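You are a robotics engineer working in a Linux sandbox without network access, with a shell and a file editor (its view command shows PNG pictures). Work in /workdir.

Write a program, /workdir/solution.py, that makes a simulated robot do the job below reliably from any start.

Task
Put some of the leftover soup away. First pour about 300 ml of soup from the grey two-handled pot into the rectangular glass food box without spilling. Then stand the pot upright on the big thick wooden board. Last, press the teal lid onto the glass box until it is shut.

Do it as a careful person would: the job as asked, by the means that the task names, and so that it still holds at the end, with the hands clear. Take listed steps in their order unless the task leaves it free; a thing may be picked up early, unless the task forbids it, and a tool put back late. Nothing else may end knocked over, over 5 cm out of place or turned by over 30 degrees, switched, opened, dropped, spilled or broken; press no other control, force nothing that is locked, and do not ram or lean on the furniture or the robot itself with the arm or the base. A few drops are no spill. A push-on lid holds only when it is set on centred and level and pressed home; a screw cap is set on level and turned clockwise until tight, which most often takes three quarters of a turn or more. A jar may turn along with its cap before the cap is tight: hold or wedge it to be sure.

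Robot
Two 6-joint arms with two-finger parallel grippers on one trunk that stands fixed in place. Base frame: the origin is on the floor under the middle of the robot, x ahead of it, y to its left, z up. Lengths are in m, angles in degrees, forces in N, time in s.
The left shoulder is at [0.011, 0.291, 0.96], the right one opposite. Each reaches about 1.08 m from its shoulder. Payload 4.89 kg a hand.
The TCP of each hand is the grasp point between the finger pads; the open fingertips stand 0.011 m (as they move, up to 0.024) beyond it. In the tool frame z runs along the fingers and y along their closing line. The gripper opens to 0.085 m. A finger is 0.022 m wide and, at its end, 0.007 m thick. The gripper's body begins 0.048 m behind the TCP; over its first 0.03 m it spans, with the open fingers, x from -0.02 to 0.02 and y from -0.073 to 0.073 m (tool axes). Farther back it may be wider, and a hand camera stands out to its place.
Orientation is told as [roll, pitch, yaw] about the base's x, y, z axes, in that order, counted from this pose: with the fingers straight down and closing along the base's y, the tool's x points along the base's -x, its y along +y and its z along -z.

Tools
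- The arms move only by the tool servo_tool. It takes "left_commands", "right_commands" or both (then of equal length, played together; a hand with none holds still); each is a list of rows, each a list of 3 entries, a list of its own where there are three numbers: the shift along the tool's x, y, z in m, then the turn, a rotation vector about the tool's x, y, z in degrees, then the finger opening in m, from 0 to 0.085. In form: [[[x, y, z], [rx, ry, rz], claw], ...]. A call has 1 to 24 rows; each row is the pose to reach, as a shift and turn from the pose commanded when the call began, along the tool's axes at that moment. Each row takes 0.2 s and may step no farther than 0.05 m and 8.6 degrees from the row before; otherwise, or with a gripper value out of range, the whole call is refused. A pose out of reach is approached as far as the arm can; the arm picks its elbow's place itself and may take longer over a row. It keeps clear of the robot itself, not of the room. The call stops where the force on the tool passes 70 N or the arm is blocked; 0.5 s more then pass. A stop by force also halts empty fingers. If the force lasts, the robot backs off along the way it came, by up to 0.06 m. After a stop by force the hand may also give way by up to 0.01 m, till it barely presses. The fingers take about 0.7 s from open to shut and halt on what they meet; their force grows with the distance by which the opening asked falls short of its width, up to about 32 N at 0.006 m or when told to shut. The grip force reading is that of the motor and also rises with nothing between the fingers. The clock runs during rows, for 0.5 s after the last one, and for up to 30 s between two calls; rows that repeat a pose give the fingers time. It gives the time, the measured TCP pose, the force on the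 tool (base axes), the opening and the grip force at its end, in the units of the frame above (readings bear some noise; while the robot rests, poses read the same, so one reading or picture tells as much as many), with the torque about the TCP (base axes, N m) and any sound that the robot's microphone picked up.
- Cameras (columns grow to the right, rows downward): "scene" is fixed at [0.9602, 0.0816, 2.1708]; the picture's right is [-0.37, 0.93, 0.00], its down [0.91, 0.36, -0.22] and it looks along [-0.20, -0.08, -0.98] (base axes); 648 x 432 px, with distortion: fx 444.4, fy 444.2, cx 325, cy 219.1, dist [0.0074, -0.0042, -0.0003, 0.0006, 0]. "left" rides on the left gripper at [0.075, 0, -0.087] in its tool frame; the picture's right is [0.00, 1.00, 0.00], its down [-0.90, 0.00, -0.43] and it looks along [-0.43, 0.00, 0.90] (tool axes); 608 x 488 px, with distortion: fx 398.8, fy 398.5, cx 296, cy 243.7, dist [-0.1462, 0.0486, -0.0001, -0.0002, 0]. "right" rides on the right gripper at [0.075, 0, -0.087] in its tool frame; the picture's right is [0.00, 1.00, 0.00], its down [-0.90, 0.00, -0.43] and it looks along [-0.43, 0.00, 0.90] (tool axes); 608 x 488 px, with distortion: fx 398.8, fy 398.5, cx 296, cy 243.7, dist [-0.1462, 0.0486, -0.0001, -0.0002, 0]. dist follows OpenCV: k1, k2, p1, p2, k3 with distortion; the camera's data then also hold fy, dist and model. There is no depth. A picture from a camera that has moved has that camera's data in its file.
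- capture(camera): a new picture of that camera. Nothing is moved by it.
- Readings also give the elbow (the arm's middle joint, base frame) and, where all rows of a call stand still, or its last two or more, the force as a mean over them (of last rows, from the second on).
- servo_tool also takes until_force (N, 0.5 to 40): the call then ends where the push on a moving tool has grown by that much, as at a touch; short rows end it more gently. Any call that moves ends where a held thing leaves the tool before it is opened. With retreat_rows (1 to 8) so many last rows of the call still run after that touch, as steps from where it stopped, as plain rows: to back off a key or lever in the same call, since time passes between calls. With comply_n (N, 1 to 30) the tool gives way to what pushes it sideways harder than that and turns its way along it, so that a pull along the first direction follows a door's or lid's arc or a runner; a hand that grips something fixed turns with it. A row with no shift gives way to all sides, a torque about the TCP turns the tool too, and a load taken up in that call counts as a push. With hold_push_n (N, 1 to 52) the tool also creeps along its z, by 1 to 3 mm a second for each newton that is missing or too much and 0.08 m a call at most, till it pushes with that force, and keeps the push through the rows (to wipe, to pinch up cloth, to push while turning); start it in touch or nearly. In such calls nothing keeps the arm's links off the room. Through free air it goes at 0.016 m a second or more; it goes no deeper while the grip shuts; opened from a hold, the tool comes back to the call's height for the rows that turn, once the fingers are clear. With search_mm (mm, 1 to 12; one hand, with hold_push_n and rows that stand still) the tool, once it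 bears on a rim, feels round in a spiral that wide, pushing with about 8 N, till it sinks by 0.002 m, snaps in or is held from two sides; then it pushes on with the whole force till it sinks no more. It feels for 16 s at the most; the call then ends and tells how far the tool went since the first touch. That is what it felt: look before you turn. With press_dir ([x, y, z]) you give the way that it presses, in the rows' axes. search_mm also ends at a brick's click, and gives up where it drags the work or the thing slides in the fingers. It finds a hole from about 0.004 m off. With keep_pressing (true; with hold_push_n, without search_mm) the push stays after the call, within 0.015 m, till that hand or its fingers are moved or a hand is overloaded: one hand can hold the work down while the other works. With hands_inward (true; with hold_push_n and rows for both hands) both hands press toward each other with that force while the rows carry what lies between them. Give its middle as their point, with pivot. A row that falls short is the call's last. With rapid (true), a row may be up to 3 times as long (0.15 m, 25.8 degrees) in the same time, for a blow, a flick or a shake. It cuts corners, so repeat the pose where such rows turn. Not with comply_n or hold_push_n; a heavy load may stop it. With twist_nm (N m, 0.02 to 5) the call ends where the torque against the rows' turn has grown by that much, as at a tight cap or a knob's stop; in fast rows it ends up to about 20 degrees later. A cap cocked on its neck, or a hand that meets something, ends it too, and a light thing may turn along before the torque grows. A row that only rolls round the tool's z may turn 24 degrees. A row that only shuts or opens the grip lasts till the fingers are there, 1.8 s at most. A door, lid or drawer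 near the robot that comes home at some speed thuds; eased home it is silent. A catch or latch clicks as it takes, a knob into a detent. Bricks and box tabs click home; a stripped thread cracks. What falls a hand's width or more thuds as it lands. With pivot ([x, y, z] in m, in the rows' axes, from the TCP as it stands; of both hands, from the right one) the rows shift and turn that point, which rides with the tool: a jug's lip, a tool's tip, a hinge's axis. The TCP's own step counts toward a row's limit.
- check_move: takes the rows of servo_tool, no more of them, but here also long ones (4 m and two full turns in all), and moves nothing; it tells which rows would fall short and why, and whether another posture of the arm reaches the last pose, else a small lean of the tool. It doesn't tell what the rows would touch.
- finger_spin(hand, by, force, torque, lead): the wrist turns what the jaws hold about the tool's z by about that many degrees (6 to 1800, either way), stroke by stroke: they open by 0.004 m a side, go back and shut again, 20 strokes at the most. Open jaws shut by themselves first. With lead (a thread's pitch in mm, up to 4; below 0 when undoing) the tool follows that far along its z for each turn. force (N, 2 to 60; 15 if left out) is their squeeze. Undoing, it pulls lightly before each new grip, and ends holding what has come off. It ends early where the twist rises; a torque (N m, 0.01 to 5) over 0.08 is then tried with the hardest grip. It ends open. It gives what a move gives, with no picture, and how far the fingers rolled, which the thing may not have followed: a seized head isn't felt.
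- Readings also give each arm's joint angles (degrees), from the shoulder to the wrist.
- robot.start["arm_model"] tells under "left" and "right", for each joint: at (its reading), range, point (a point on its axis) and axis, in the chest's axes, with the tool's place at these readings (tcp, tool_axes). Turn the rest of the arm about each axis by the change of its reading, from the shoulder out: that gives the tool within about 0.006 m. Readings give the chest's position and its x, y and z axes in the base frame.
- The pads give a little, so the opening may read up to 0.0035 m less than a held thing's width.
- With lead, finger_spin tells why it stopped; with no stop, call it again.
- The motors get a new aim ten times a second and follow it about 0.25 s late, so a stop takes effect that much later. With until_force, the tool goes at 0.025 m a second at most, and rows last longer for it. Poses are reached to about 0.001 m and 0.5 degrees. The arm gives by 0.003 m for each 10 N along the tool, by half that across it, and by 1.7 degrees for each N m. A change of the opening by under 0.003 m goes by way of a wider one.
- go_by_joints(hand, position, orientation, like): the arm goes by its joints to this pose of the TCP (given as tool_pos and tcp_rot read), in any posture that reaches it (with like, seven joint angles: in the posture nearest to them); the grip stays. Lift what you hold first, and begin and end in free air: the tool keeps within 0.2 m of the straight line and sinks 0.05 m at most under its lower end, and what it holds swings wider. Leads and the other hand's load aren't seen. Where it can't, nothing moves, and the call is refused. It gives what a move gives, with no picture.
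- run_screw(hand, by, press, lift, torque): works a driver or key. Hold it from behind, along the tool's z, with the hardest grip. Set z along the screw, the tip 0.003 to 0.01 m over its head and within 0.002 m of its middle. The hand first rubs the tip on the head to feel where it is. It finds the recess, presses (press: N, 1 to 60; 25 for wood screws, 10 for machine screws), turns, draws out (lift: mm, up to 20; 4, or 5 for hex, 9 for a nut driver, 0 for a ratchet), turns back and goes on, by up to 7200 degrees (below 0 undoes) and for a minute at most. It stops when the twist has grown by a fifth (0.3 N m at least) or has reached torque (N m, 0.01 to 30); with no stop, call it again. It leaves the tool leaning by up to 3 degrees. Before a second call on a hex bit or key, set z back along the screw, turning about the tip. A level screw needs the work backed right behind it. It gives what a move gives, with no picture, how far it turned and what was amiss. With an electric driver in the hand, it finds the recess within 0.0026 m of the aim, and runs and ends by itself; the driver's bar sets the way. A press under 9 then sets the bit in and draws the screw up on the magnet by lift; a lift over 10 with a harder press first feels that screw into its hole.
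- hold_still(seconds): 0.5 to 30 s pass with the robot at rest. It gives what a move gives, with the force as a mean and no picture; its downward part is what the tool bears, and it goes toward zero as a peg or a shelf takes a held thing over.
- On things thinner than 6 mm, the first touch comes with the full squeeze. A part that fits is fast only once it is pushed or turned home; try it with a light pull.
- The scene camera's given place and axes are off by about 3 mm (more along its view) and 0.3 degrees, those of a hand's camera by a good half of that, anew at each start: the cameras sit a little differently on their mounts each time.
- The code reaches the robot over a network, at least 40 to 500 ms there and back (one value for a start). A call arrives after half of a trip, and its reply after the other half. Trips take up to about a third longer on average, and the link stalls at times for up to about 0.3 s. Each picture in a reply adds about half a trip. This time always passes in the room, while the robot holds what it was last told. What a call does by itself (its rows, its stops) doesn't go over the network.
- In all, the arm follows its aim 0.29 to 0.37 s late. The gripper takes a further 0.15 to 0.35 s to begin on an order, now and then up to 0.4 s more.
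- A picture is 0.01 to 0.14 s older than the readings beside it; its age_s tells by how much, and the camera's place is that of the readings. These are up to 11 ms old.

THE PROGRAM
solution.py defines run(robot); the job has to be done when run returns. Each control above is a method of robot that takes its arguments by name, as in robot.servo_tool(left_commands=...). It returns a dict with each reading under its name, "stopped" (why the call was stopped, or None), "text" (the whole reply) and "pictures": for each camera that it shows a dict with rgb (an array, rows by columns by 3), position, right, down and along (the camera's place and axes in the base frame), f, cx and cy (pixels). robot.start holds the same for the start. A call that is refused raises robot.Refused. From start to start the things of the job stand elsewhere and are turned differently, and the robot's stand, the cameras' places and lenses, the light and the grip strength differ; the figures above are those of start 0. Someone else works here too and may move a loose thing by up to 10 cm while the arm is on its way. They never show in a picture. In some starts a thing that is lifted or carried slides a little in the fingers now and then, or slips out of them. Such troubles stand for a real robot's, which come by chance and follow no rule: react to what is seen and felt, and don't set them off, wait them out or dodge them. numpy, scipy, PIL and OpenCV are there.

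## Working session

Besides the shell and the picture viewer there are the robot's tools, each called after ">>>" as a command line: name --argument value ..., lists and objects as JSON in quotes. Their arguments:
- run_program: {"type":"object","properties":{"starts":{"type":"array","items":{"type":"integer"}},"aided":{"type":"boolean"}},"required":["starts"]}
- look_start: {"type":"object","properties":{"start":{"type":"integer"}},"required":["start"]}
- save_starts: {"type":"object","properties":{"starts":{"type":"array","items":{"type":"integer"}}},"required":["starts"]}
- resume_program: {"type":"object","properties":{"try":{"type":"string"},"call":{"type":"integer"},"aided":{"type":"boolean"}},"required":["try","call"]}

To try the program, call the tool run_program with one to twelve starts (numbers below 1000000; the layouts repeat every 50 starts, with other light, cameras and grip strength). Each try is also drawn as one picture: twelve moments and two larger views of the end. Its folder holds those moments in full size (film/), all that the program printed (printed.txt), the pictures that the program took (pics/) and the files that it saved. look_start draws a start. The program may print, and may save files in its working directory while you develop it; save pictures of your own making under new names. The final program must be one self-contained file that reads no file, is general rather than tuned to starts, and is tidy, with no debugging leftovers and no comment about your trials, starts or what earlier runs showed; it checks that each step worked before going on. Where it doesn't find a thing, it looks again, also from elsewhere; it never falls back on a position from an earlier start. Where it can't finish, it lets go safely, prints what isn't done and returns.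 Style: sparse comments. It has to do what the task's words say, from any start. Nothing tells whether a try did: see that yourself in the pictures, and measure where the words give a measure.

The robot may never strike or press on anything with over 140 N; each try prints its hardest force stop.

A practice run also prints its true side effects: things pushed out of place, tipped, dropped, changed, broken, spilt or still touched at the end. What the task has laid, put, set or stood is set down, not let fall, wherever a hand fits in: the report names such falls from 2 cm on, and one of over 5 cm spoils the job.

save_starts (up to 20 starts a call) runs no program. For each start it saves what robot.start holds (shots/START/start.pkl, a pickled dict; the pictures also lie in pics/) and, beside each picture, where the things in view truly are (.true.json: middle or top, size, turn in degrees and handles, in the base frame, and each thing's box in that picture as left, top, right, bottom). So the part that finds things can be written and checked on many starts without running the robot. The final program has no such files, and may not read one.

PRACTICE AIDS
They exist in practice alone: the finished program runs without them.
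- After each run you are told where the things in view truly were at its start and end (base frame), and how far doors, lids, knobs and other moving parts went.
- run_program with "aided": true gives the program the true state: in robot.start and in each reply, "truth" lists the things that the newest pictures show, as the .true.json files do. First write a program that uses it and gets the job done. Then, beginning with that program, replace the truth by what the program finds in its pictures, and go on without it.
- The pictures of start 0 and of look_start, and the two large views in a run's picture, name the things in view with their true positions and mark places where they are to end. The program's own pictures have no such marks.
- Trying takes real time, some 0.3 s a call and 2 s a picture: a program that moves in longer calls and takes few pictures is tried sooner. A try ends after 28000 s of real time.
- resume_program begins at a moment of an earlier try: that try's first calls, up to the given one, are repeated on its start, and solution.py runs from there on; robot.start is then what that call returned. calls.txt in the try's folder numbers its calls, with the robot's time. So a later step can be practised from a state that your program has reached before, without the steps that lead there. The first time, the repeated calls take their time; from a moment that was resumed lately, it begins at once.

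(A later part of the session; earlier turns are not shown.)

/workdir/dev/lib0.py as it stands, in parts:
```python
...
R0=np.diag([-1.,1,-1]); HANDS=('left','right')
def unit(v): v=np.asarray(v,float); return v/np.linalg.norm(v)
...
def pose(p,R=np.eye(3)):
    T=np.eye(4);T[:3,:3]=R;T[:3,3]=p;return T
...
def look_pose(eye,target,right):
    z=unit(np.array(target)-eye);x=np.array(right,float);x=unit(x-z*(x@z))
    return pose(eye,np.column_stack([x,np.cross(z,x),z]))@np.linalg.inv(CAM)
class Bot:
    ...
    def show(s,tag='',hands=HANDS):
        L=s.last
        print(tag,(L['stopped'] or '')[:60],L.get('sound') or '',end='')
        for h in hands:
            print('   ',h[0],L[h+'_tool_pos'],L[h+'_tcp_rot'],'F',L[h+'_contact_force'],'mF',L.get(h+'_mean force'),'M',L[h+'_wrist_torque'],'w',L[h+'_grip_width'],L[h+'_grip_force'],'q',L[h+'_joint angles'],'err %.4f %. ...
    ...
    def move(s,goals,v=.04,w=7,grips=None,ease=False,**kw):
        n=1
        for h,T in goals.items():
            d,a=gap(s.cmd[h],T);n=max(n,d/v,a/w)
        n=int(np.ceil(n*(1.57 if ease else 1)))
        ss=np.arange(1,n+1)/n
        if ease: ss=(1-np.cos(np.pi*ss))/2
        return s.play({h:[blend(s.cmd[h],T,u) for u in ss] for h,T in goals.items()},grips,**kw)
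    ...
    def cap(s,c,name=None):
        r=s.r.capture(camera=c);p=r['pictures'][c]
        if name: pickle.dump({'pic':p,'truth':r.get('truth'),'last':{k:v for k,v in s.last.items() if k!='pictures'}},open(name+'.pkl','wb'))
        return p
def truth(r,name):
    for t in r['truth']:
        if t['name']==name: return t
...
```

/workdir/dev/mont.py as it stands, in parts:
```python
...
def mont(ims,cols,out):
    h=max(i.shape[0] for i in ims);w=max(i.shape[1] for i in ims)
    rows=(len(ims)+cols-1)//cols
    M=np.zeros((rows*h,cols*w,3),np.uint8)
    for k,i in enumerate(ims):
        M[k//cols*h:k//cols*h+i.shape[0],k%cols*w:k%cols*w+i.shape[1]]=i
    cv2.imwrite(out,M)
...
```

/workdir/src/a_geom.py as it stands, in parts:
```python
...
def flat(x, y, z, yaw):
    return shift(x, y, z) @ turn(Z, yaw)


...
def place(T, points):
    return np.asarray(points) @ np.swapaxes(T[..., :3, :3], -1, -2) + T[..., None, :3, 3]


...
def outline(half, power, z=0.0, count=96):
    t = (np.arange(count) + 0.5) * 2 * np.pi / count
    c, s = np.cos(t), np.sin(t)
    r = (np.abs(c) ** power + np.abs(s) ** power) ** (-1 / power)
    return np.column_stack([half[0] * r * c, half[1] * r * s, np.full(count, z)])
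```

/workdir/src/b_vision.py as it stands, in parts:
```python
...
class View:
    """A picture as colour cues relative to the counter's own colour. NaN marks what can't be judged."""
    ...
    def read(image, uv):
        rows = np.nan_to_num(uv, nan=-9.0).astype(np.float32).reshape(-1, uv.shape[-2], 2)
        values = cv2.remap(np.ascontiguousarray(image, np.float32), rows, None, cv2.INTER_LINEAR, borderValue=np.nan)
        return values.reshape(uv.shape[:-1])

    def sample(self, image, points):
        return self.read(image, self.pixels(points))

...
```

```bash
cd /workdir && cat dev/lib0.py && cat dev/e4.py && cat dev/e5.py && cat dev/tv.py
```

```text
import numpy as np, cv2, pickle
from scipy.spatial.transform import Rotation as Rot
R0=np.diag([-1.,1,-1]); HANDS=('left','right')
def unit(v): v=np.asarray(v,float); return v/np.linalg.norm(v)
def rotv(axis,deg): return Rot.from_rotvec(unit(axis)*np.radians(deg)).as_matrix()
def rz(d): return rotv([0,0,1],d)
def pose(p,R=np.eye(3)):
    T=np.eye(4);T[:3,:3]=R;T[:3,3]=p;return T
def from_rpy(r): return Rot.from_euler('xyz',r,degrees=True).as_matrix()@R0
def to_rpy(R): return Rot.from_matrix(R@R0).as_euler('xyz',degrees=True)
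def frame(z,y):
    z=unit(z);y=np.asarray(y,float);y=unit(y-z*(y@z));return np.column_stack([np.cross(y,z),y,z])
def blend(A,B,s):
    w=Rot.from_matrix(A[:3,:3].T@B[:3,:3]).as_rotvec()
    return pose(A[:3,3]*(1-s)+B[:3,3]*s,A[:3,:3]@Rot.from_rotvec(w*s).as_matrix())
def gap(A,B):
    return np.linalg.norm(A[:3,3]-B[:3,3]),np.degrees(Rot.from_matrix(A[:3,:3].T@B[:3,:3]).magnitude())
CAM=pose([0.075,0,-0.087],np.column_stack([[0,1,0],[-0.9029,0,-0.43],[-0.43,0,0.9029]]))
def look_pose(eye,target,right):
    z=unit(np.array(target)-eye);x=np.array(right,float);x=unit(x-z*(x@z))
    return pose(eye,np.column_stack([x,np.cross(z,x),z]))@np.linalg.inv(CAM)
class Bot:
    def __init__(s,robot):
        s.r=robot;s.last=robot.start;s.n=0
        s.cmd={h:s.meas(h) for h in HANDS}
        s.grip={h:min(.085,max(0,s.last[h+'_grip_width'])) for h in HANDS}
    def meas(s,h): return pose(s.last[h+'_tool_pos'],from_rpy(s.last[h+'_tcp_rot']))
    def F(s,h): return np.array(s.last[h+'_contact_force'])
    def show(s,tag='',hands=HANDS):
        L=s.last
        print(tag,(L['stopped'] or '')[:60],L.get('sound') or '',end='')
        for h in hands:
            print('   ',h[0],L[h+'_tool_pos'],L[h+'_tcp_rot'],'F',L[h+'_contact_force'],'mF',L.get(h+'_mean force'),'M',L[h+'_wrist_torque'],'w',L[h+'_grip_width'],L[h+'_grip_force'],'q',L[h+'_joint angles'],'err %.4f %.1f'%gap(s.cmd[h],s.meas(h)))
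    def take(s,r):
        s.last={**s.last,'sound':None,'left_mean force':None,'right_mean force':None,**r}; return r
    def play(s,paths,grips=None,**kw):
        n=len(next(iter(paths.values())))
        for h,g in (grips or {}).items(): s.grip[h]=g
        for i in range(0,n,24):
            args={}
            for h,P in paths.items():
                inv=np.linalg.inv(s.cmd[h]);rows=[]
                for T in P[i:i+24]:
                    D=inv@T
                    rows.append([D[:3,3].tolist(),np.degrees(Rot.from_matrix(D[:3,:3]).as_rotvec()).tolist(),float(s.grip[h])])
                args[h+'_commands']=rows
            r=s.take(s.r.servo_tool(**args,**kw))
            short=[k for k in r if 'reach' in k]
            if short: print('SHORT',short,[r[k] for k in short])
            if r['stopped'] or short:
                for h in paths: s.cmd[h]=s.meas(h)
                return r['stopped'] or 'short'
            for h,P in paths.items(): s.cmd[h]=P[i:i+24][-1]
    def move(s,goals,v=.04,w=7,grips=None,ease=False,**kw):
        n=1
        for h,T in goals.items():
            d,a=gap(s.cmd[h],T);n=max(n,d/v,a/w)
        n=int(np.ceil(n*(1.57 if ease else 1)))
        ss=np.arange(1,n+1)/n
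        if ease: ss=(1-np.cos(np.pi*ss))/2
        return s.play({h:[blend(s.cmd[h],T,u) for u in ss] for h,T in goals.items()},grips,**kw)
    def fingers(s,grips):
        return s.play({h:[s.cmd[h]] for h in grips},grips)
    def joints(s,h,T,like=None):
        kw={} if like is None else {'like':[float(x) for x in like]}
        r=s.take(s.r.go_by_joints(hand=h,position=T[:3,3].tolist(),orientation=to_rpy(T[:3,:3]).tolist(),**kw))
        s.cmd[h]=s.meas(h) if r['stopped'] else T
        return r['stopped']
    def still(s,t): return s.take(s.r.hold_still(seconds=t))
    def cap(s,c,name=None):
        r=s.r.capture(camera=c);p=r['pictures'][c]
        if name: pickle.dump({'pic':p,'truth':r.get('truth'),'last':{k:v for k,v in s.last.items() if k!='pictures'}},open(name+'.pkl','wb'))
        return p
def truth(r,name):
    for t in r['truth']:
        if t['name']==name: return t
L1,L2,D4,D5,D6=.425,.392,.134,.1,.242
BASE=np.array([.06,-.42,.96]);MIR=np.array([1,-1,1.]);UP=np.array([0,0,1.])
QLO=np.array([-170,-95,2,-66,-170,-175]);QHI=np.array([170,112,164,273,170,175])
def ik(h,T,flip):
    T=np.asarray(T);m=MIR if h=='left' else np.ones(3)
    x,z,p=T[...,:3,0]*m,T[...,:3,2]*m,T[...,:3,3]*m
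    W=p-D6*z-BASE
    rho=np.hypot(W[...,0],W[...,1])
    q1=np.arctan2(W[...,1],W[...,0])-np.arcsin(np.clip(D4/rho,-1,1))
    u=np.stack([np.cos(q1),np.sin(q1),0*q1],-1);n=np.cross(UP,u)
    c5=np.clip((z*n).sum(-1),-1+1e-9,1-1e-9);q5=np.arccos(c5)*(-1 if flip else 1)
    a5=np.cross((z-n*c5[...,None])/np.sin(q5)[...,None],n)
    pit=np.arctan2(-a5[...,2],(a5*u).sum(-1))
    W4=W-D5*a5;r=(W4*u).sum(-1);hh=W4[...,2]
    reach=np.hypot(r,hh)
    q3=np.arccos(np.clip((reach**2-L1**2-L2**2)/(2*L1*L2),-1,1))
    q2=np.arctan2(r,hh)-np.arctan2(L2*np.sin(q3),L1+L2*np.cos(q3))
    q4=(q2+q3-pit+np.radians(76))%(2*np.pi)-np.radians(76)
    q6=np.arctan2((x*np.cross(z,-a5)).sum(-1),-(x*a5).sum(-1))
    return np.degrees(np.stack([q1,q2,q3,q4,q5,q6],-1)),reach
def like(q): return [q[0],q[1],0,*q[2:]]
def grip(h,phi,beta,x0=-.004,deep=.003):
    s=1 if h=='left' else -1;f=np.radians(phi)
    return pose([x0,s*.158,0],rotv([1,0,0],s*beta)@frame([np.sin(f),-s*np.cos(f),0],[0,0,-s]))@pose([0,0,deep])
def run(robot):
    b=Bot(robot)
    pot=truth(robot.start,'enamel pot');box=truth(robot.start,'glass food box')
    P=pose([*pot['centre'][:2],1.008],rz(pot['yaw']%180-90))
    G={h:grip(h,35,32) for h in HANDS}
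    def at(P,back=0): return {h:P@G[h]@pose([0,0,-back]) for h in HANDS}
    def carry(A,B,n): return b.play({h:[blend(A,B,(1-np.cos(np.pi*u))/2)@G[h] for u in np.arange(1,n+1)/n] for h in HANDS})
    def tp(): print(truth(robot.capture(camera='scene'),'enamel pot'))
    def W(): return -(b.last['left_mean force'][2]+b.last['right_mean force'][2])
    for h,T in at(P,.06).items():
        T=pose([0,0,.15])@T
        b.joints(h,T,like(ik(h,T,0)[0]));b.show('joints',[h])
    b.move(at(P,.06),grips={h:.03 for h in HANDS});b.show('pre')
    b.move(at(P),v=.02);b.show('at')
    b.fingers({h:0 for h in HANDS});b.show('shut')
    b.cap('left');b.cap('right')
    P1=pose([0,0,.1])@P
    carry(P,P1,12);b.still(20);b.show('lift');tp();W0=W();print(W0)
    lip=np.array([.121,0,.01])
    def tilt(a,z): 
        R=rotv([0,1,0],a); return pose(np.array([box['centre'][0]-.04,box['centre'][1],z])-R@lip,R)
    A=tilt(0,1.12)
    carry(P1,A,24);b.show('over')
    for a,z in [(20,1.095),(36,1.06),(40,1.05),(42,1.045),(44,1.04),(46,1.04),(48,1.04),(50,1.035),(52,1.035),(54,1.03),(56,1.03),(58,1.03),(60,1.03)]:
        B=tilt(a,z)
        if carry(A,B,14 if a<38 else 6): break
        A=B;b.still(3);w1=W();b.still(5);print('tilt',a,'poured %.2f %.2f'%(W0-w1,W0-W()))
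        if a%6==0: b.show();tp()
        if W0-W()>2.9: break
    b.cap('left');b.cap('right');tp()
    B=tilt(35,1.07);carry(A,B,10)
    carry(B,tilt(0,1.12),20);b.still(20);b.show('back');tp();print(W0-W())
    carry(tilt(0,1.12),P1,24);tp();b.cap('left')
def run(robot):
    b=Bot(robot);h='left'
    box=truth(robot.start,'glass food box');lid=truth(robot.start,'box lid')
    def tp(): 
        r=robot.capture(camera='scene');print([(t['centre'],t['yaw'],t['tilt'],t['foot_top_z']) for t in (truth(r,'box lid'),truth(r,'glass food box')) if t])
    Lp=pose(lid['centre'])
    G=pose([-.106,0,0],frame(rz(25)@[1,0,0],[0,0,1]))
    pre=Lp@G@pose([0,0,-.035])
    T=pose([0.03,0,.2])@pre
    print(ik(h,T,1))
    b.joints(h,T,like(ik(h,T,1)[0]));b.show('flip',[h])
    b.move({h:pre},grips={h:.03});b.cap(h);b.show('pre',[h])
    b.move({h:Lp@G},v=.02);b.show('at',[h])
    b.fingers({h:0});b.show('shut',[h]);b.cap(h)
    b.move({h:pose([0,0,.15])@Lp@G},v=.02);b.still(10);b.show('lifted',[h]);tp()
    b.move({'right':look_pose(np.array([.5,.12,1.08]),[.62,.4,1.075],[0,0,1])},grips={'right':.085}) if False else None
    B=pose([*box['centre'][:2],.979],rz(box['yaw']-180))
    def lidpose(dx,dz,t): return B@pose([.097+dx,0,dz],rotv([0,1,0],t))@pose([-.097,0,0])
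    b.move({h:lidpose(.002,.06,6)@G});b.move({h:lidpose(.002,.015,6)@G},v=.02);b.show('over',[h]);b.cap(h);tp()
    for dz in (.010,.007,.004,.002,0,-.002):
        b.move({h:lidpose(.002,dz,6)@G});b.still(2);b.show('dz %.3f'%dz,[h])
    b.cap(h);tp()
    b.move({h:lidpose(.002,0,4)@G});b.still(2);b.show('t4',[h])
    b.fingers({h:.02});b.show('open',[h]);b.cap(h);tp()
    b.move({h:pose([-.035,0,0.002])@b.cmd[h]},v=.004);b.show('out',[h]);b.cap(h);tp()
    b.move({h:pose([0,0,.2])@b.cmd[h]})
    T=look_pose(np.array([.74,.29,1.22]),[.84,.29,.95],[0,1,0])
    b.joints(h,T,like(ik(h,T,0)[0]));b.fingers({h:.085});b.cap(h)
    Rg=rotv([0,1,0],-10)@R0
    b.move({h:pose([*box['centre'][:2],1.025],Rg)},grips={h:0})
    b.move({h:pose([*box['centre'][:2],1.0],Rg)},v=.0015,until_force=4);b.show('touch',[h])
    for k in range(8):
        b.move({h:pose([0,0,-.002])@b.cmd[h]});b.show('push',[h])
        if b.F(h)[2]>45: break
    
    b.move({h:T},grips={h:.085});b.cap(h);tp()
import json,pickle,time,sys
exec(open('src/a_geom.py').read()+open('src/b_vision.py').read())
def lay(s): return {x['name']:x for x in json.load(open(f'shots/{s}/pics/000_scene.true.json'))['things']}
def err(T,t,off=0): return '%5.1f %5.1f %5.1f'%(*(1000*(T[:2,3]-t['centre'][:2])),(yaw_of(T)+off-t['yaw']+90)%180-90)
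if __name__=='__main__':
  for s in range(40):
    t0=time.time();v=View(pickle.load(open(f'shots/{s}/start.pkl','rb'))['pictures']['scene']);L=lay(s);o='%2d'%s
    for sh,n,off in ((POT,'enamel pot',90),(EMPTY_BOX,'glass food box',0),(BOARD,'pastry board',0),(LID,'box lid',0)):
        T,q=search([v],sh)
        o+=' | %s q%.2f'%(err(T,L[n],off) if n in L else '%.3f %.3f %5.1f'%(*T[:2,3],(yaw_of(T)+90)%180-90),q)
    print(o,'edge %.3f'%(counter_edge(v,-.2,.6)-T[0,3]),'%.1fs'%(time.time()-t0))
```

```bash
cd /workdir && cat dev/vis0.py dev/mont.py dev/feas.py; python3 dev/mont.py dev/m.png 2 shots/26/pics/000_scene.png shots/3/pics/000_scene.png shots/1/pics/000_scene.png shots/10/pics/000_scene.png; cat shots/26/pics/000_scene.true.json | head -c 2500
```

```text
import numpy as np, cv2, pickle, json
def project(pic,P):
    d=np.asarray(P,float)-pic['position']
    z=d@pic['along'];x=d@pic['right']/z;y=d@pic['down']/z
    k1,k2,p1,p2,k3=pic['dist'];r2=x*x+y*y;g=1+r2*(k1+r2*(k2+r2*k3))
    return np.stack([pic['cx']+pic['f']*(x*g+2*p1*x*y+p2*(r2+2*x*x)),pic['cy']+pic['fy']*(y*g+p1*(r2+2*y*y)+2*p2*x*y)],-1)
def ortho(pic,c,z,half,res):
    u=np.arange(-half,half,res)
    X,Y=np.meshgrid(c[0]+u,c[1]+u,indexing='ij')
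    uv=project(pic,np.stack([X,Y,np.full_like(X,z)],-1)).astype(np.float32)
    return cv2.remap(pic['rgb'][...,::-1],uv[...,0],uv[...,1],cv2.INTER_CUBIC)
def grid(im,half,res,step=.01):
    im=im.copy();o=im.copy()
    for k in range(-40,41):
        p=int(round((half+k*step)/res))
        col=(0,0,255) if k%5==0 else (255,255,255)
        cv2.line(o,(p,0),(p,9999),col,1);cv2.line(o,(0,p),(9999,p),col,1)
    return cv2.addWeighted(im,.75,o,.25,0)
def loadpic(base):
    p=json.load(open(base+'.json'));p={k:(np.array(v) if isinstance(v,list) else v) for k,v in p.items()}
    p['rgb']=cv2.imread(base+'.png')[...,::-1].copy();return p
import cv2,sys,numpy as np
def mont(ims,cols,out):
    h=max(i.shape[0] for i in ims);w=max(i.shape[1] for i in ims)
    rows=(len(ims)+cols-1)//cols
    M=np.zeros((rows*h,cols*w,3),np.uint8)
    for k,i in enumerate(ims):
        M[k//cols*h:k//cols*h+i.shape[0],k%cols*w:k%cols*w+i.shape[1]]=i
    cv2.imwrite(out,M)
if __name__=='__main__':
    mont([cv2.imread(f) for f in sys.argv[3:]],int(sys.argv[2]),sys.argv[1])
exec(open('dev/lib0.py').read())
import json,itertools
def lay(s):
    t={x['name']:x for x in json.load(open(f'shots/{s}/pics/000_scene.true.json'))['things']}
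    return t['enamel pot'],t['glass food box'],t['pastry board']
def grip(h,phi,beta):
    s=1 if h=='left' else -1;f=np.radians(phi)
    return pose([0,s*.158,0],rotv([1,0,0],s*beta)@frame([np.sin(f),-s*np.cos(f),0],[0,0,s]))
def margin(h,T):
    q,r=ik(h,T,0)
    m=np.minimum((.817-r),np.minimum((np.abs(q[...,4])-10)/300,(q[...,3]+66)/300))
    W=T[...,:3,3]-.242*T[...,:3,2]
    return np.minimum(m,(W[...,2]-1.0))
yaws=np.arange(-90,91,5)
for beta in (30,40,50):
  for phi in (-15,0,15,30):
    G={h:grip(h,phi,beta) for h in HANDS}
    A=[];B=[];C=[]
    for s in range(40):
        pot,box,brd=lay(s)
        best=(-1,)
        for sg in (1,-1):
            Ts=[]
            for y in yaws:
                row=[]
                for a,z in ((0,1.12),(25,1.08),(45,1.04),(60,1.03)):
                    R=rz(y)@rotv([0,1,0],sg*a);d=rz(y)@[sg,0,0]
                    row.append(pose(np.array([*box['centre'][:2],z])-.02*d-R@[sg*.121,0,.01],R))
                Ts.append(row)
            Ts=np.array(Ts)
            m=np.minimum(*[margin(h,Ts@G[h]) for h in HANDS]).min(1)
            best=max(best,(m.max(),sg,yaws[m.argmax()]))
        A.append(best)
        hx,hy=(.21,.188) if abs(np.cos(np.radians(brd['yaw'])))>.7 else (.188,.21)
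        c=np.array(brd['centre'][:2])+[-hx+.125,hy-.125]
        Ts=np.array([[pose([*c,z],rz(y)) for z in (1.03,1.07)] for y in yaws])
        m=np.minimum(*[margin(h,Ts@G[h]) for h in HANDS]).min(1);B.append((m.max(),yaws[m.argmax()]))
        Ts=np.array([[pose([*pot['centre'][:2],z],rz(y)) for z in (1.0,1.09)] for y in yaws])
        m=np.minimum(*[margin(h,Ts@G[h]) for h in HANDS]).min(1);C.append((m.max(),yaws[m.argmax()]))
    f=lambda X:' '.join('('+','.join('%.3f'%x[0] if i==0 else str(x[i]) for i in range(len(x)))+')' for x in [sorted(X)[k] for k in (0,4,20)])
    print(beta,phi,'pour',f(A),'board',f(B),'pick',f(C))
{"time_s": 0.0, "things": [{"name": "enamel pot", "centre": [0.67, -0.13, 0.969], "size": [0.336, 0.242, 0.098], "yaw": -180.0, "tilt": 0, "foot_top_z": [0.92, 1.018], "handles": [[0.828, -0.13, 1.008], [0.512, -0.13, 1.008]], "box": [314, 167, 387, 252]}, {"name": "glass food box", "centre": [0.795, 0.139, 0.95], "size": [0.194, 0.134, 0.059], "yaw": -143.0, "tilt": 0, "foot_top_z": [0.92, 0.979], "box": [236, 202, 296, 249]}, {"name": "pastry board", "centre": [0.87, -0.495, 0.93], "size": [0.42, 0.376, 0.04], "yaw": 180.0, "tilt": 3, "foot_top_z": [0.9, 0.961], "box": [323, 45, 472, 187]}, {"name": "box lid", "centre": [0.62, 0.35, 0.925], "size": [0.206, 0.142, 0.01], "yaw": -180.0, "tilt": 0, "foot_top_z": [0.92, 0.929], "box": [217, 271, 275, 334]}]}
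```

View /workdir/dev/m.png

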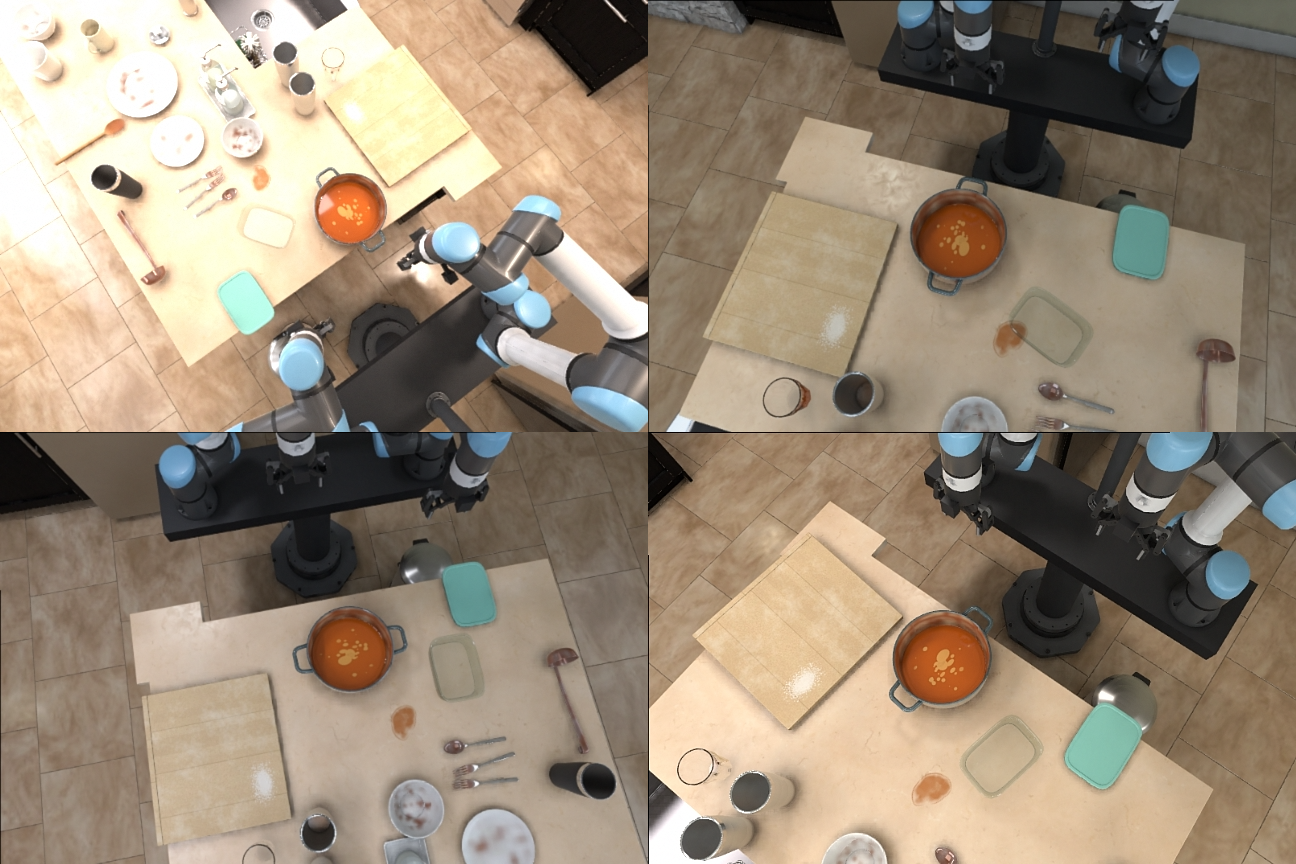

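```bash
cd /workdir && cat > dev/cues.py <<'E'
import json,pickle,time,sys
exec(open('src/a_geom.py').read()+open('src/b_vision.py').read())
exec(open('dev/mont.py').read().split("if __name__")[0])
def lay(s): return {x['name']:x for x in json.load(open(f'shots/{s}/pics/000_scene.true.json'))['things']}
for s in range(40):
    p=pickle.load(open(f'shots/{s}/start.pkl','rb'))['pictures']['scene'];v=View(p);L=lay(s)
    def col(P): return np.round([np.nanmedian(v.sample(p['rgb'][...,k].astype(np.float32),P)) for k in range(3)]).astype(int)
    def tint(P): return np.round([np.nanmedian(v.sample(k,P)) for k in (v.greenness,v.yellowness,v.lightness)],2)
    b=L['glass food box'];B=flat(*b['centre'][:2],.92,b['yaw'])
    ring=place(B,outline((.13,.11),5));inn=place(B,outline((.05,.03),5));rim=place(B,outline((.093,.063),5,.055))
    brd=L['pastry board'];D=place(flat(*brd['centre'][:2],.945,0),outline((.12,.12),5))
    print(s,'ring',col(ring),tint(ring),'in',tint(inn),'rim',tint(rim),'board',tint(D), 'f %.0f'%p['f'],'z %.2f'%p['position'][2])
E
python3 dev/cues.py
```

```text
0 ring [160 137 114] [ 0.   -0.    0.01] in [ 0.03  0.02 -0.09] rim [ 0.04  0.03 -0.15] board [-0.02  0.07  0.06] f 444 z 2.17
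1 ring [173 157 140] [ 0. -0.  0.] in [ 0.03  0.02 -0.1 ] rim [ 0.05  0.02 -0.13] board [-0.01  0.05  0.1 ] f 424 z 2.19
2 ring [197 176 151] [-0.    0.   -0.04] in [ 0.02  0.01 -0.14] rim [ 0.05  0.02 -0.17] board [-0.01  0.05  0.07] f 579 z 2.17
3 ring [162 148 127] [-0.   -0.01  0.02] in [ 0.03  0.01 -0.06] rim [ 0.04  0.01 -0.07] board [-0.02  0.08  0.08] f 461 z 2.13
4 ring [210 186 161] [ 0.   -0.    0.04] in [ 0.03  0.   -0.06] rim [ 0.04  0.   -0.07] board [-0.02  0.07  0.08] f 385 z 2.15
5 ring [199 181 155] [ 0.   -0.   -0.08] in [ 0.03  0.01 -0.11] rim [ 0.04  0.02 -0.2 ] board [-0.01  0.05  0.  ] f 491 z 2.19
6 ring [152 136 115] [-0.    0.    0.02] in [ 0.03  0.01 -0.05] rim [ 0.05  0.02 -0.11] board [-0.01  0.07  0.1 ] f 348 z 2.14
7 ring [169 153 132] [ 0.   -0.   -0.07] in [ 0.02  0.01 -0.1 ] rim [ 0.03  0.01 -0.12] board [-0.02  0.07  0.04] f 365 z 2.18
8 ring [191 169 147] [0. 0. 0.] in [ 0.03  0.02 -0.1 ] rim [ 0.05  0.02 -0.23] board [-0.01  0.05  0.03] f 398 z 2.15
9 ring [195 172 152] [ 0.    0.   -0.01] in [ 0.03  0.   -0.08] rim [ 0.04  0.02 -0.15] board [-0.03  0.09  0.06] f 361 z 2.18
10 ring [224 194 160] [-0.  0. -0.] in [ 0.03  0.   -0.09] rim [ 0.04  0.01 -0.11] board [-0.01  0.06 -0.  ] f 464 z 2.12
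11 ring [187 156 126] [-0.   -0.    0.02] in [ 0.03  0.01 -0.06] rim [ 0.03  0.   -0.07] board [-0.03  0.09  0.03] f 430 z 2.22
12 ring [182 157 135] [ 0.    0.   -0.03] in [ 0.03  0.01 -0.07] rim [ 0.04  0.02 -0.15] board [-0.02  0.07  0.01] f 385 z 2.21
13 ring [125 110  90] [-0.   -0.01  0.03] in [ 0.02  0.01 -0.08] rim [ 0.04  0.02 -0.11] board [-0.02  0.07  0.03] f 453 z 2.16
14 ring [214 189 160] [-0.    0.    0.02] in [ 0.03  0.01 -0.1 ] rim [ 0.04  0.01 -0.13] board [-0.02  0.08  0.06] f 398 z 2.16
15 ring [148 133 107] [ 0.    0.01 -0.2 ] in [ 0.04  0.01 -0.11] rim [ 0.05  0.03 -0.23] board [-0.02  0.08  0.02] f 358 z 2.15
16 ring [188 170 148] [-0.   -0.    0.01] in [ 0.03 -0.   -0.06] rim [ 0.04  0.01 -0.12] board [-0.01  0.06  0.02] f 384 z 2.22
17 ring [212 179 145] [-0.   -0.    0.03] in [ 0.03  0.02 -0.07] rim [ 0.05  0.02 -0.1 ] board [-0.01  0.06  0.02] f 434 z 2.15
18 ring [174 158 133] [ 0.   -0.   -0.04] in [ 0.03  0.01 -0.09] rim [ 0.05  0.02 -0.22] board [-0.02  0.08 -0.  ] f 396 z 2.15
19 ring [183 158 134] [-0.   -0.    0.03] in [ 0.03  0.01 -0.05] rim [ 0.03  0.02 -0.09] board [-0.01  0.04  0.05] f 458 z 2.14
20 ring [182 159 133] [ 0.   -0.    0.01] in [ 0.03 -0.01 -0.06] rim [ 0.04  0.   -0.08] board [-0.02  0.08  0.  ] f 396 z 2.16
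21 ring [163 138 114] [-0.01  0.02 -0.08] in [ 0.03  0.01 -0.07] rim [ 0.03  0.01 -0.13] board [-0.03  0.09  0.04] f 422 z 2.21
22 ring [211 185 156] [-0.   -0.    0.03] in [ 0.03 -0.   -0.04] rim [ 0.05 -0.   -0.07] board [-0.01  0.08  0.08] f 421 z 2.16
23 ring [195 173 145] [-0.    0.   -0.02] in [ 0.03  0.01 -0.05] rim [ 0.04  0.   -0.08] board [-0.03  0.09 -0.  ] f 529 z 2.11
24 ring [195 173 147] [ 0.   -0.01  0.01] in [ 0.05 -0.04  0.06] rim [ 0.05 -0.01 -0.06] board [-0.02  0.08  0.01] f 330 z 2.12
25 ring [183 164 141] [ 0.   -0.    0.03] in [ 0.03  0.01 -0.05] rim [ 0.05  0.01 -0.08] board [-0.02  0.08  0.05] f 352 z 2.16
26 ring [255 254 219] [ 0.   -0.    0.01] in [ 0.   -0.07  0.03] rim [-0.04  0.01 -0.03] board [-0.    0.1  -0.03] f 347 z 2.17
27 ring [191 173 144] [-0.    0.   -0.02] in [ 0.02  0.02 -0.1 ] rim [ 0.04  0.01 -0.12] board [-0.02  0.07  0.02] f 397 z 2.21
28 ring [240 208 175] [ 0.01 -0.    0.03] in [ 0.03  0.   -0.09] rim [ 0.05  0.01 -0.12] board [-0.01  0.08  0.05] f 368 z 2.17
29 ring [188 170 147] [ 0.    0.   -0.05] in [ 0.02  0.01 -0.1 ] rim [ 0.04  0.02 -0.18] board [-0.01  0.06 -0.03] f 349 z 2.19
30 ring [194 170 140] [ 0.    0.   -0.15] in [ 0.03  0.01 -0.15] rim [ 0.05  0.02 -0.22] board [-0.02  0.08  0.  ] f 394 z 2.12
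31 ring [165 152 130] [ 0.    0.01 -0.04] in [ 0.02  0.02 -0.15] rim [ 0.05  0.02 -0.18] board [-0.01  0.06  0.04] f 433 z 2.19
32 ring [156 137 114] [-0.    0.01 -0.17] in [ 0.03  0.01 -0.14] rim [ 0.05  0.02 -0.25] board [-0.03  0.09  0.03] f 413 z 2.19
33 ring [166 143 118] [ 0.   -0.    0.03] in [ 0.03  0.01 -0.05] rim [ 0.04  0.01 -0.06] board [-0.01  0.07  0.01] f 381 z 2.12
34 ring [204 178 150] [ 0.   -0.    0.02] in [ 0.05 -0.04  0.05] rim [ 0.04  0.   -0.09] board [-0.02  0.08  0.01] f 334 z 2.17
35 ring [194 168 146] [ 0.  -0.  -0.1] in [ 0.03  0.01 -0.15] rim [ 0.05  0.01 -0.27] board [-0.02  0.08  0.03] f 387 z 2.18
36 ring [151 138 117] [-0.    0.01 -0.16] in [ 0.02  0.02 -0.1 ] rim [ 0.04  0.03 -0.21] board [-0.02  0.09  0.02] f 501 z 2.16
37 ring [181 155 124] [ 0.   -0.   -0.02] in [ 0.03  0.01 -0.11] rim [ 0.05  0.02 -0.14] board [-0.02  0.09  0.05] f 362 z 2.19
38 ring [203 172 144] [-0.    0.    0.03] in [ 0.03  0.   -0.07] rim [ 0.04  0.01 -0.12] board [-0.02  0.09  0.04] f 416 z 2.21
39 ring [175 148 118] [-0.    0.   -0.02] in [ 0.03  0.01 -0.06] rim [ 0.05  0.02 -0.13] board [-0.03  0.09  0.02] f 356 z 2.19
```

```bash
cd /workdir && ls runs/009_start1/pics | grep png | head -70 | tr '\n' ' '; head -20 runs/009_start1/calls.txt; cat runs/009_start1/printed.txt | cut -c1-420 | tail -22; python3 - <<'E'
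import json,pickle
import numpy as np
for s in range(40):
    L={x['name']:x for x in json.load(open(f'shots/{s}/pics/000_scene.true.json'))['things']}
    p,b,d=L['enamel pot'],L['glass food box'],L['pastry board'];l=L.get('box lid')
    print(s,'pot',p['centre'][:2],p['yaw'],'box',b['centre'][:2],b['yaw'],'board',d['centre'][:2],d['yaw'],d['tilt'],'lid',l and l['centre'][:2],l and l['yaw'])
E
```

```text
000_left.png 000_right.png 000_scene.png 004_left.png 008_left.png 012_scene.png 016_left.png 017_scene.png 034_left.png 035_scene.png 040_left.png 041_scene.png 043_left.png 044_scene.png 049_left.png 064_left.png 065_scene.png 1 5.0 s go_by_joints
2 7.3 s servo_tool
3 7.7 s capture
4 9.4 s servo_tool
5 11.0 s servo_tool
6 11.5 s capture
7 14.4 s servo_tool
8 25.3 s hold_still
9 25.8 s capture
10 29.3 s servo_tool
11 31.8 s servo_tool
12 32.2 s capture
13 32.9 s capture
14 34.4 s servo_tool
15 37.3 s hold_still
16 38.5 s servo_tool
17 41.5 s hold_still
18 42.7 s servo_tool
19 45.7 s hold_still
20 46.9 s servo_tool
dz 0.010      l [0.7418, 0.2903, 1.0104] [84.5, 2.7, -66.0] F [0.8, 0.4, -0.1] mF [0.2, -0.03, -0.04] M [0.01, 0.01, -0.01] w 0.0092 20.2 q [11.3, 25.1, 0.0, 97.7, 25.9, -125.4, 91.2] err 0.0009 0.2
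dz 0.007      l [0.7419, 0.2913, 1.0074] [84.5, 2.7, -66.0] F [0.4, -0.1, -0.6] mF [0.27, 0.08, -0.04] M [0.0, 0.0, 0.01] w 0.0092 20.8 q [11.2, 25.3, 0.0, 97.9, 26.4, -125.2, 91.2] err 0.0009 0.2
dz 0.004      l [0.7422, 0.2914, 1.0044] [84.6, 2.7, -66.0] F [0.8, -0.2, 0.0] mF [0.03, -0.06, 0.4] M [0.02, -0.05, -0.01] w 0.0092 21.2 q [11.2, 25.5, 0.0, 98.2, 27.1, -125.3, 91.1] err 0.0012 0.2
dz 0.002      l [0.742, 0.2912, 1.0025] [84.7, 2.6, -66.0] F [0.9, -0.5, 0.8] mF [-0.01, -0.15, 0.68] M [0.01, -0.16, 0.04] w 0.0092 20.6 q [11.2, 25.6, 0.0, 98.3, 27.5, -125.3, 91.1] err 0.0010 0.2
dz 0.000      l [0.7422, 0.2911, 1.001] [84.8, 2.6, -66.0] F [0.1, 0.3, 0.6] mF [0.29, -0.05, 1.23] M [0.03, -0.23, -0.02] w 0.0092 20.8 q [11.2, 25.8, 0.0, 98.5, 27.9, -125.3, 91.1] err 0.0014 0.3
dz -0.002      l [0.7421, 0.2912, 0.9993] [84.9, 2.6, -66.0] F [-0.1, -0.2, 1.4] mF [0.01, 0.05, 1.15] M [0.03, -0.25, 0.01] w 0.0092 21.5 q [11.2, 25.9, 0.0, 98.6, 28.3, -125.3, 91.1] err 0.0015 0.4
[([0.848, 0.289, 0.988], 179.0, 6, [0.972, 1.004]), ([0.844, 0.289, 0.95], 179.0, 0, [0.92, 0.979])]
t4      l [0.7414, 0.2912, 0.9978] [86.4, 1.6, -65.9] F [-0.1, 0.4, 9.9] mF [0.27, 0.36, 9.32] M [0.0, -0.12, 0.0] w 0.0092 21.1 q [11.2, 26.0, 0.0, 99.8, 31.3, -125.3, 91.0] err 0.0047 0.2
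open      l [0.7411, 0.2911, 0.9999] [86.5, 1.4, -65.9] F [-1.3, 0.7, 5.9] mF [-0.95, -0.05, 4.83] M [-0.02, -0.02, 0.02] w 0.02 0.1 q [11.2, 25.8, 0.0, 99.8, 31.3, -125.3, 91.1] err 0.0068 0.3
[([0.847, 0.289, 0.988], 180.0, 6, [0.972, 1.004]), ([0.844, 0.289, 0.95], 179.0, 0, [0.92, 0.979])]
out      l [0.7056, 0.2907, 0.9954] [86.4, 1.5, -65.9] F [0.1, 0.6, -0.3] mF None M [0.02, -0.06, -0.02] w 0.0203 0.0 q [12.1, 22.6, 0.0, 105.6, 33.6, -126.2, 91.1] err 0.0003 0.2
[([0.843, 0.29, 0.979], 180.0, 0, [0.975, 0.984]), ([0.843, 0.29, 0.95], 180.0, 0, [0.92, 0.979])]
touch stopped in row 14 (left hand): the force on the tool changed     l [0.8441, 0.289, 1.0094] [-0.1, -10.1, 0.0] F [1.1, -0.5, 0.9] mF None M [0.04, -0.01, 0.03] w 0.0 11.1 q [-0.3, 37.1, 0.0, 63.0, 110.2, 89.8, -0.3] err 0.0000 0.0
push      l [0.8436, 0.2891, 1.0092] [-0.2, -10.3, 0.0] F [0.5, -0.7, 3.7] mF None M [0.02, -0.06, -0.02] w 0.0 11.0 q [-0.3, 37.0, 0.0, 63.3, 110.5, 89.8, -0.3] err 0.0019 0.2
push      l [0.8436, 0.2891, 1.009] [-0.1, -10.3, -0.1] F [-0.4, -0.4, 7.0] mF None M [-0.01, 0.01, 0.0] w 0.0 11.1 q [-0.3, 37.0, 0.0, 63.2, 110.5, 89.8, -0.3] err 0.0036 0.2
push      l [0.8437, 0.2891, 1.0089] [-0.1, -10.3, -0.1] F [-0.8, -0.6, 9.8] mF None M [-0.02, 0.08, 0.0] w 0.0 10.9 q [-0.3, 37.0, 0.0, 63.3, 110.6, 89.8, -0.3] err 0.0055 0.2
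push      l [0.8439, 0.2891, 1.009] [-0.1, -10.3, -0.1] F [-1.1, -0.2, 12.0] mF None M [0.01, 0.09, 0.0] w 0.0 11.6 q [-0.3, 37.0, 0.0, 63.3, 110.7, 89.8, -0.3] err 0.0076 0.2
push      l [0.8439, 0.289, 1.0088] [-0.1, -10.5, -0.1] F [-1.2, -0.5, 17.3] mF None M [-0.01, 0.13, -0.01] w 0.0 11.1 q [-0.3, 37.0, 0.0, 63.4, 110.9, 89.8, -0.3] err 0.0094 0.4
push      l [0.8441, 0.289, 1.0088] [-0.1, -10.5, -0.1] F [-1.6, 0.3, 18.1] mF None M [0.04, 0.13, -0.01] w 0.0 10.9 q [-0.3, 37.1, 0.0, 63.4, 110.9, 89.8, -0.3] err 0.0114 0.4
push      l [0.844, 0.2887, 1.0075] [-0.1, -10.7, -0.1] F [1.1, -0.7, 21.5] mF None M [-0.06, 0.08, 0.02] w 0.0 11.2 q [-0.3, 37.0, 0.0, 63.8, 111.4, 89.8, -0.3] err 0.0121 0.6
push      l [0.8441, 0.2887, 1.0075] [-0.1, -10.6, -0.1] F [-2.5, 0.8, 24.3] mF None M [0.01, 0.18, 0.0] w 0.0 10.9 q [-0.3, 37.1, 0.0, 63.6, 111.2, 89.8, -0.3] err 0.0141 0.5
[([0.84, 0.29, 0.978], 180.0, 0, [0.973, 0.983]), ([0.84, 0.29, 0.95], 180.0, 0, [0.92, 0.979])]
0 pot [0.692, -0.071] -88.0 box [0.853, 0.269] -81.0 board [0.92, -0.479] 180.0 0 lid None None
1 pot [0.738, -0.008] 91.0 box [0.844, 0.289] 179.0 board [0.957, -0.446] 180.0 0 lid [0.62, 0.4] 180.0
2 pot [0.689, -0.08] -180.0 box [0.699, 0.185] 11.0 board [0.851, -0.414] 179.0 3 lid [0.62, 0.4] -180.0
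3 pot [0.758, -0.08] 180.0 box [0.921, 0.199] 67.0 board [0.958, -0.446] 180.0 0 lid None None
4 pot [0.799, -0.064] -26.0 box [0.866, 0.288] 56.0 board [0.95, -0.446] 180.0 0 lid [0.62, 0.4] 180.0
5 pot [0.797, -0.119] -180.0 box [0.67, 0.152] -86.0 board [0.92, -0.527] -180.0 0 lid [0.62, 0.35] -180.0
6 pot [0.728, -0.08] -180.0 box [0.862, 0.168] 10.0 board [0.928, -0.445] 180.0 3 lid None None
7 pot [0.678, -0.08] -180.0 box [0.72, 0.167] -87.0 board [0.778, -0.441] 95.0 3 lid [0.62, 0.4] -180.0
8 pot [0.734, -0.08] -14.0 box [0.748, 0.225] -11.0 board [0.897, -0.446] -180.0 3 lid [0.62, 0.4] 180.0
9 pot [0.68, -0.053] 177.0 box [0.816, 0.202] 72.0 board [0.882, -0.446] -180.0 3 lid [0.62, 0.4] 180.0
10 pot [0.693, -0.054] -6.0 box [0.801, 0.206] -13.0 board [0.837, -0.438] 174.0 3 lid None None
11 pot [0.806, -0.095] 173.0 box [0.883, 0.214] -111.0 board [0.92, -0.472] 180.0 0 lid None None
12 pot [0.72, -0.06] 180.0 box [0.771, 0.194] 43.0 board [0.92, -0.426] 180.0 0 lid [0.62, 0.45] 180.0
13 pot [0.874, -0.067] -87.0 box [0.879, 0.224] -154.0 board [0.957, -0.446] 180.0 0 lid [0.62, 0.4] 180.0
14 pot [0.79, -0.135] -152.0 box [0.756, 0.162] 13.0 board [0.92, -0.529] -180.0 0 lid [0.62, 0.35] -180.0
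15 pot [0.673, -0.08] -180.0 box [0.66, 0.175] -151.0 board [0.873, -0.445] 180.0 3 lid [0.62, 0.4] -180.0
16 pot [0.719, -0.068] 160.0 box [0.939, 0.226] -97.0 board [0.918, -0.461] 177.0 3 lid None None
17 pot [0.848, -0.042] 162.0 box [0.933, 0.255] 154.0 board [0.808, -0.427] -175.0 3 lid [0.67, 0.4] 180.0
18 pot [0.806, -0.038] -171.0 box [0.734, 0.25] -12.0 board [0.921, -0.425] 1.0 3 lid None None
19 pot [0.903, -0.035] 1.0 box [0.855, 0.203] 159.0 board [0.921, -0.395] 180.0 3 lid None None
20 pot [0.689, -0.08] 180.0 box [0.808, 0.169] -106.0 board [0.818, -0.458] -171.0 3 lid [0.62, 0.4] 180.0
21 pot [0.817, -0.07] -180.0 box [0.802, 0.154] 172.0 board [0.938, -0.496] 180.0 0 lid None None
22 pot [0.801, -0.041] 4.0 box [0.866, 0.237] 142.0 board [0.924, -0.396] 180.0 3 lid [0.67, 0.45] 180.0
23 pot [0.838, -0.049] -11.0 box [0.839, 0.212] 174.0 board [0.805, -0.407] 0.0 3 lid [0.62, 0.45] 180.0
24 pot [0.768, -0.109] -178.0 box [0.854, 0.152] -29.0 board [0.918, -0.445] 180.0 3 lid None None
25 pot [0.786, -0.113] -168.0 box [0.872, 0.253] 116.0 board [0.92, -0.475] 180.0 0 lid [0.62, 0.4] 180.0
26 pot [0.67, -0.13] -180.0 box [0.795, 0.139] -143.0 board [0.87, -0.495] 180.0 3 lid [0.62, 0.35] -180.0
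27 pot [0.757, -0.13] 180.0 box [0.761, 0.103] 166.0 board [0.865, -0.506] 5.0 3 lid None None
28 pot [0.881, -0.123] -9.0 box [0.859, 0.27] -10.0 board [0.958, -0.496] -180.0 0 lid None None
29 pot [0.678, -0.08] 180.0 box [0.728, 0.165] 5.0 board [0.878, -0.446] 180.0 3 lid None None
30 pot [0.72, -0.054] 180.0 box [0.669, 0.179] -18.0 board [0.92, -0.421] 180.0 0 lid None None
31 pot [0.706, -0.03] 180.0 box [0.709, 0.222] 106.0 board [0.906, -0.396] -180.0 3 lid [0.62, 0.45] 180.0
32 pot [0.708, -0.118] 165.0 box [0.657, 0.15] 180.0 board [0.897, -0.496] -180.0 3 lid None None
33 pot [0.701, -0.03] 180.0 box [0.864, 0.285] -67.0 board [0.856, -0.381] 88.0 3 lid None None
34 pot [0.699, -0.13] -180.0 box [0.827, 0.118] -177.0 board [0.9, -0.496] -180.0 3 lid None None
35 pot [0.714, -0.124] 9.0 box [0.66, 0.176] -10.0 board [0.951, -0.496] 180.0 0 lid None None
36 pot [0.68, -0.13] 180.0 box [0.691, 0.154] 106.0 board [0.745, -0.5] -94.0 3 lid [0.62, 0.35] 180.0
37 pot [0.747, -0.007] -18.0 box [0.763, 0.269] 161.0 board [0.929, -0.41] 1.0 4 lid None None
38 pot [0.761, -0.167] 165.0 box [0.858, 0.152] 164.0 board [0.92, -0.532] -180.0 0 lid [0.62, 0.35] -180.0
39 pot [0.72, -0.066] 180.0 box [0.797, 0.189] 66.0 board [0.92, -0.433] 180.0 0 lid None None
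```

```bash
cd /workdir && python3 dev/mont.py dev/m.png 3 shots/26/pics/000_left.png shots/26/pics/000_right.png shots/24/pics/000_left.png runs/009_start1/pics/049_left.png runs/009_start1/pics/064_left.png runs/009_start1/pics/034_left.png; ls runs/006_start1/pics | grep png | tr '\n' ' '
```

```text
000_left.png 000_right.png 000_scene.png 008_left.png 009_right.png 013_scene.png 026_scene.png 037_scene.png 052_scene.png 065_scene.png 078_scene.png 079_left.png 080_right.png 081_scene.png 086_scene.png 088_scene.png 089_left.png 
```

View /workdir/dev/m.png

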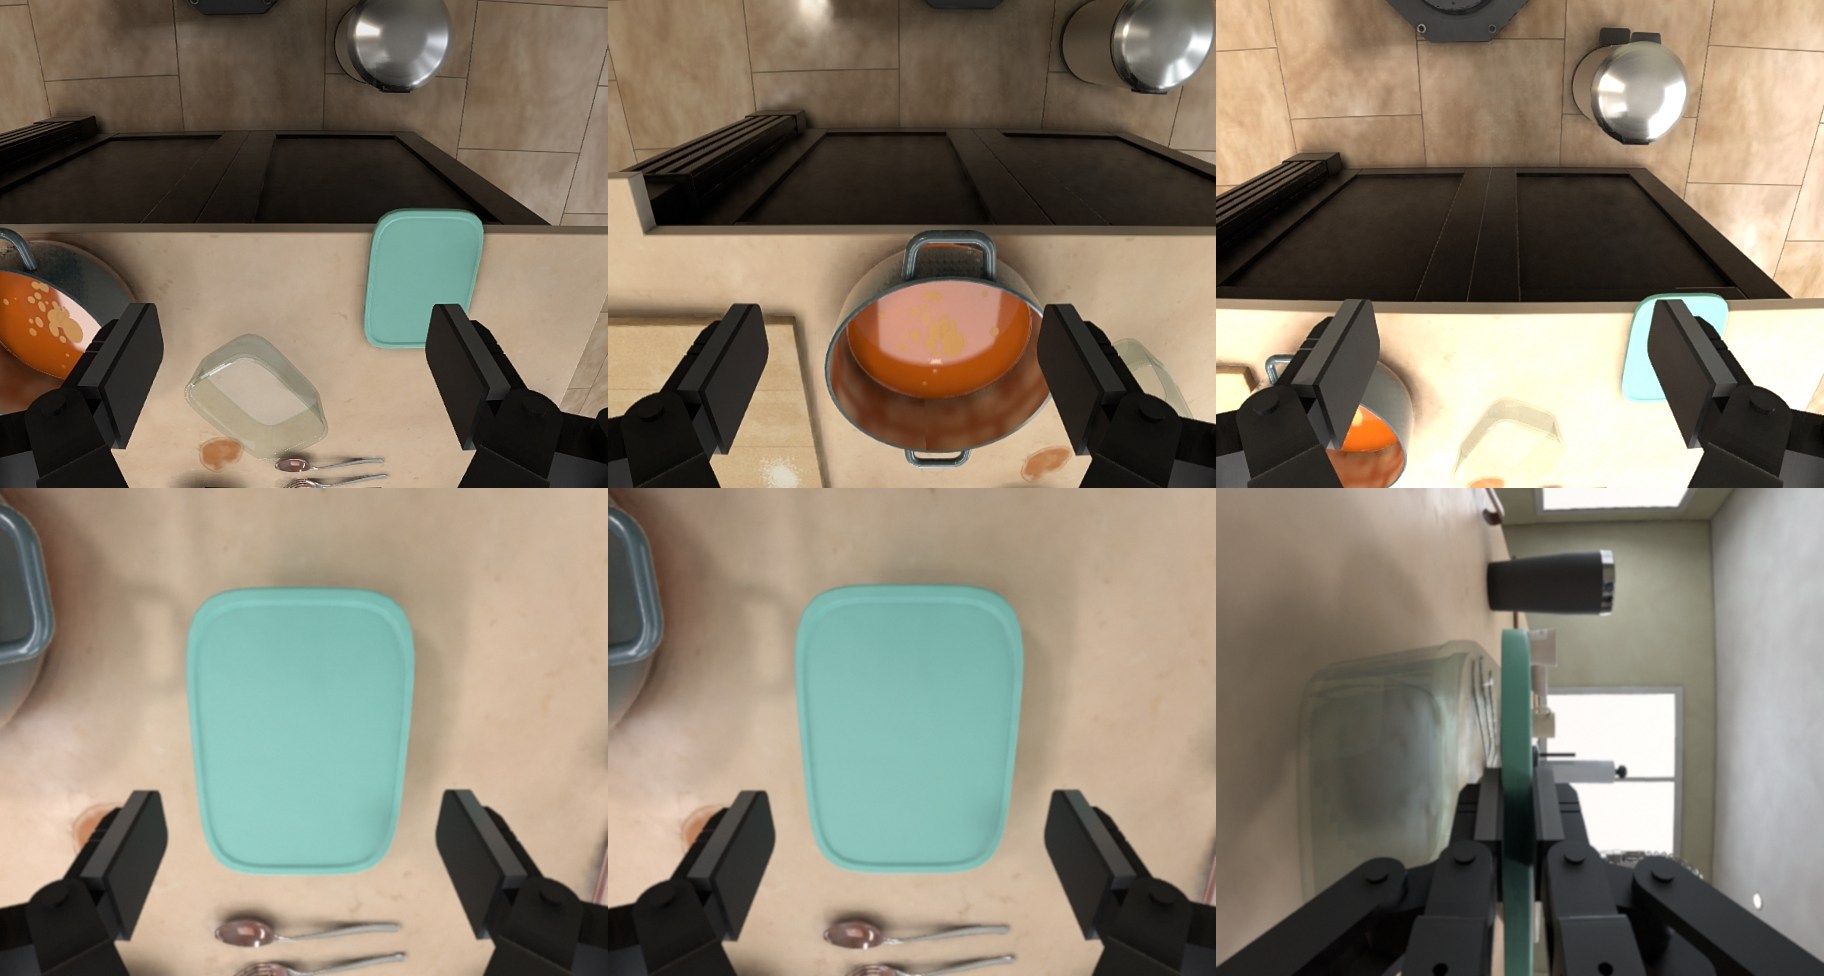

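```bash
cd /workdir && cat > dev/e7.py <<'E'
def run(robot):
    b=Bot(robot)
    pot=truth(robot.start,'enamel pot');box=truth(robot.start,'glass food box')
    b.move({'left':pose([.625,.27,1.42],R0),'right':pose([.625,-.25,1.42],R0)});b.show('survey')
    b.cap('left','sl');b.cap('right','sr');b.cap('scene','ss')
    def view(c,dx,dy,hz):
        c=np.array(c);eye=c+[dx,dy,hz];d=unit([-dx,-dy,0]);right=np.cross([0,0,1],d)
        T=look_pose(eye,c+.04*d,right);return T
    c=[*pot['centre'][:2],1.0]
    b.move({'right':view(c,-.15,0,.40),'left':view([*box['centre'][:2],.95],-.12,0.03,.33) if box['centre'][1]-c[1]>.27 else b.cmd['left']});b.show('close')
    b.cap('right','pr');b.cap('left','bl')
    b.move({'left':pose([.5,.45,1.35],R0)})
    b.move({'right':view([*box['centre'][:2],.97],-.14,-.14,.33)});b.show('obs')
    b.cap('right','br')
    print({k:v for k,v in b.last.items() if k not in('pictures',)})
E
cat dev/lib0.py dev/e7.py > solution.py
```

```text
(no output)
```

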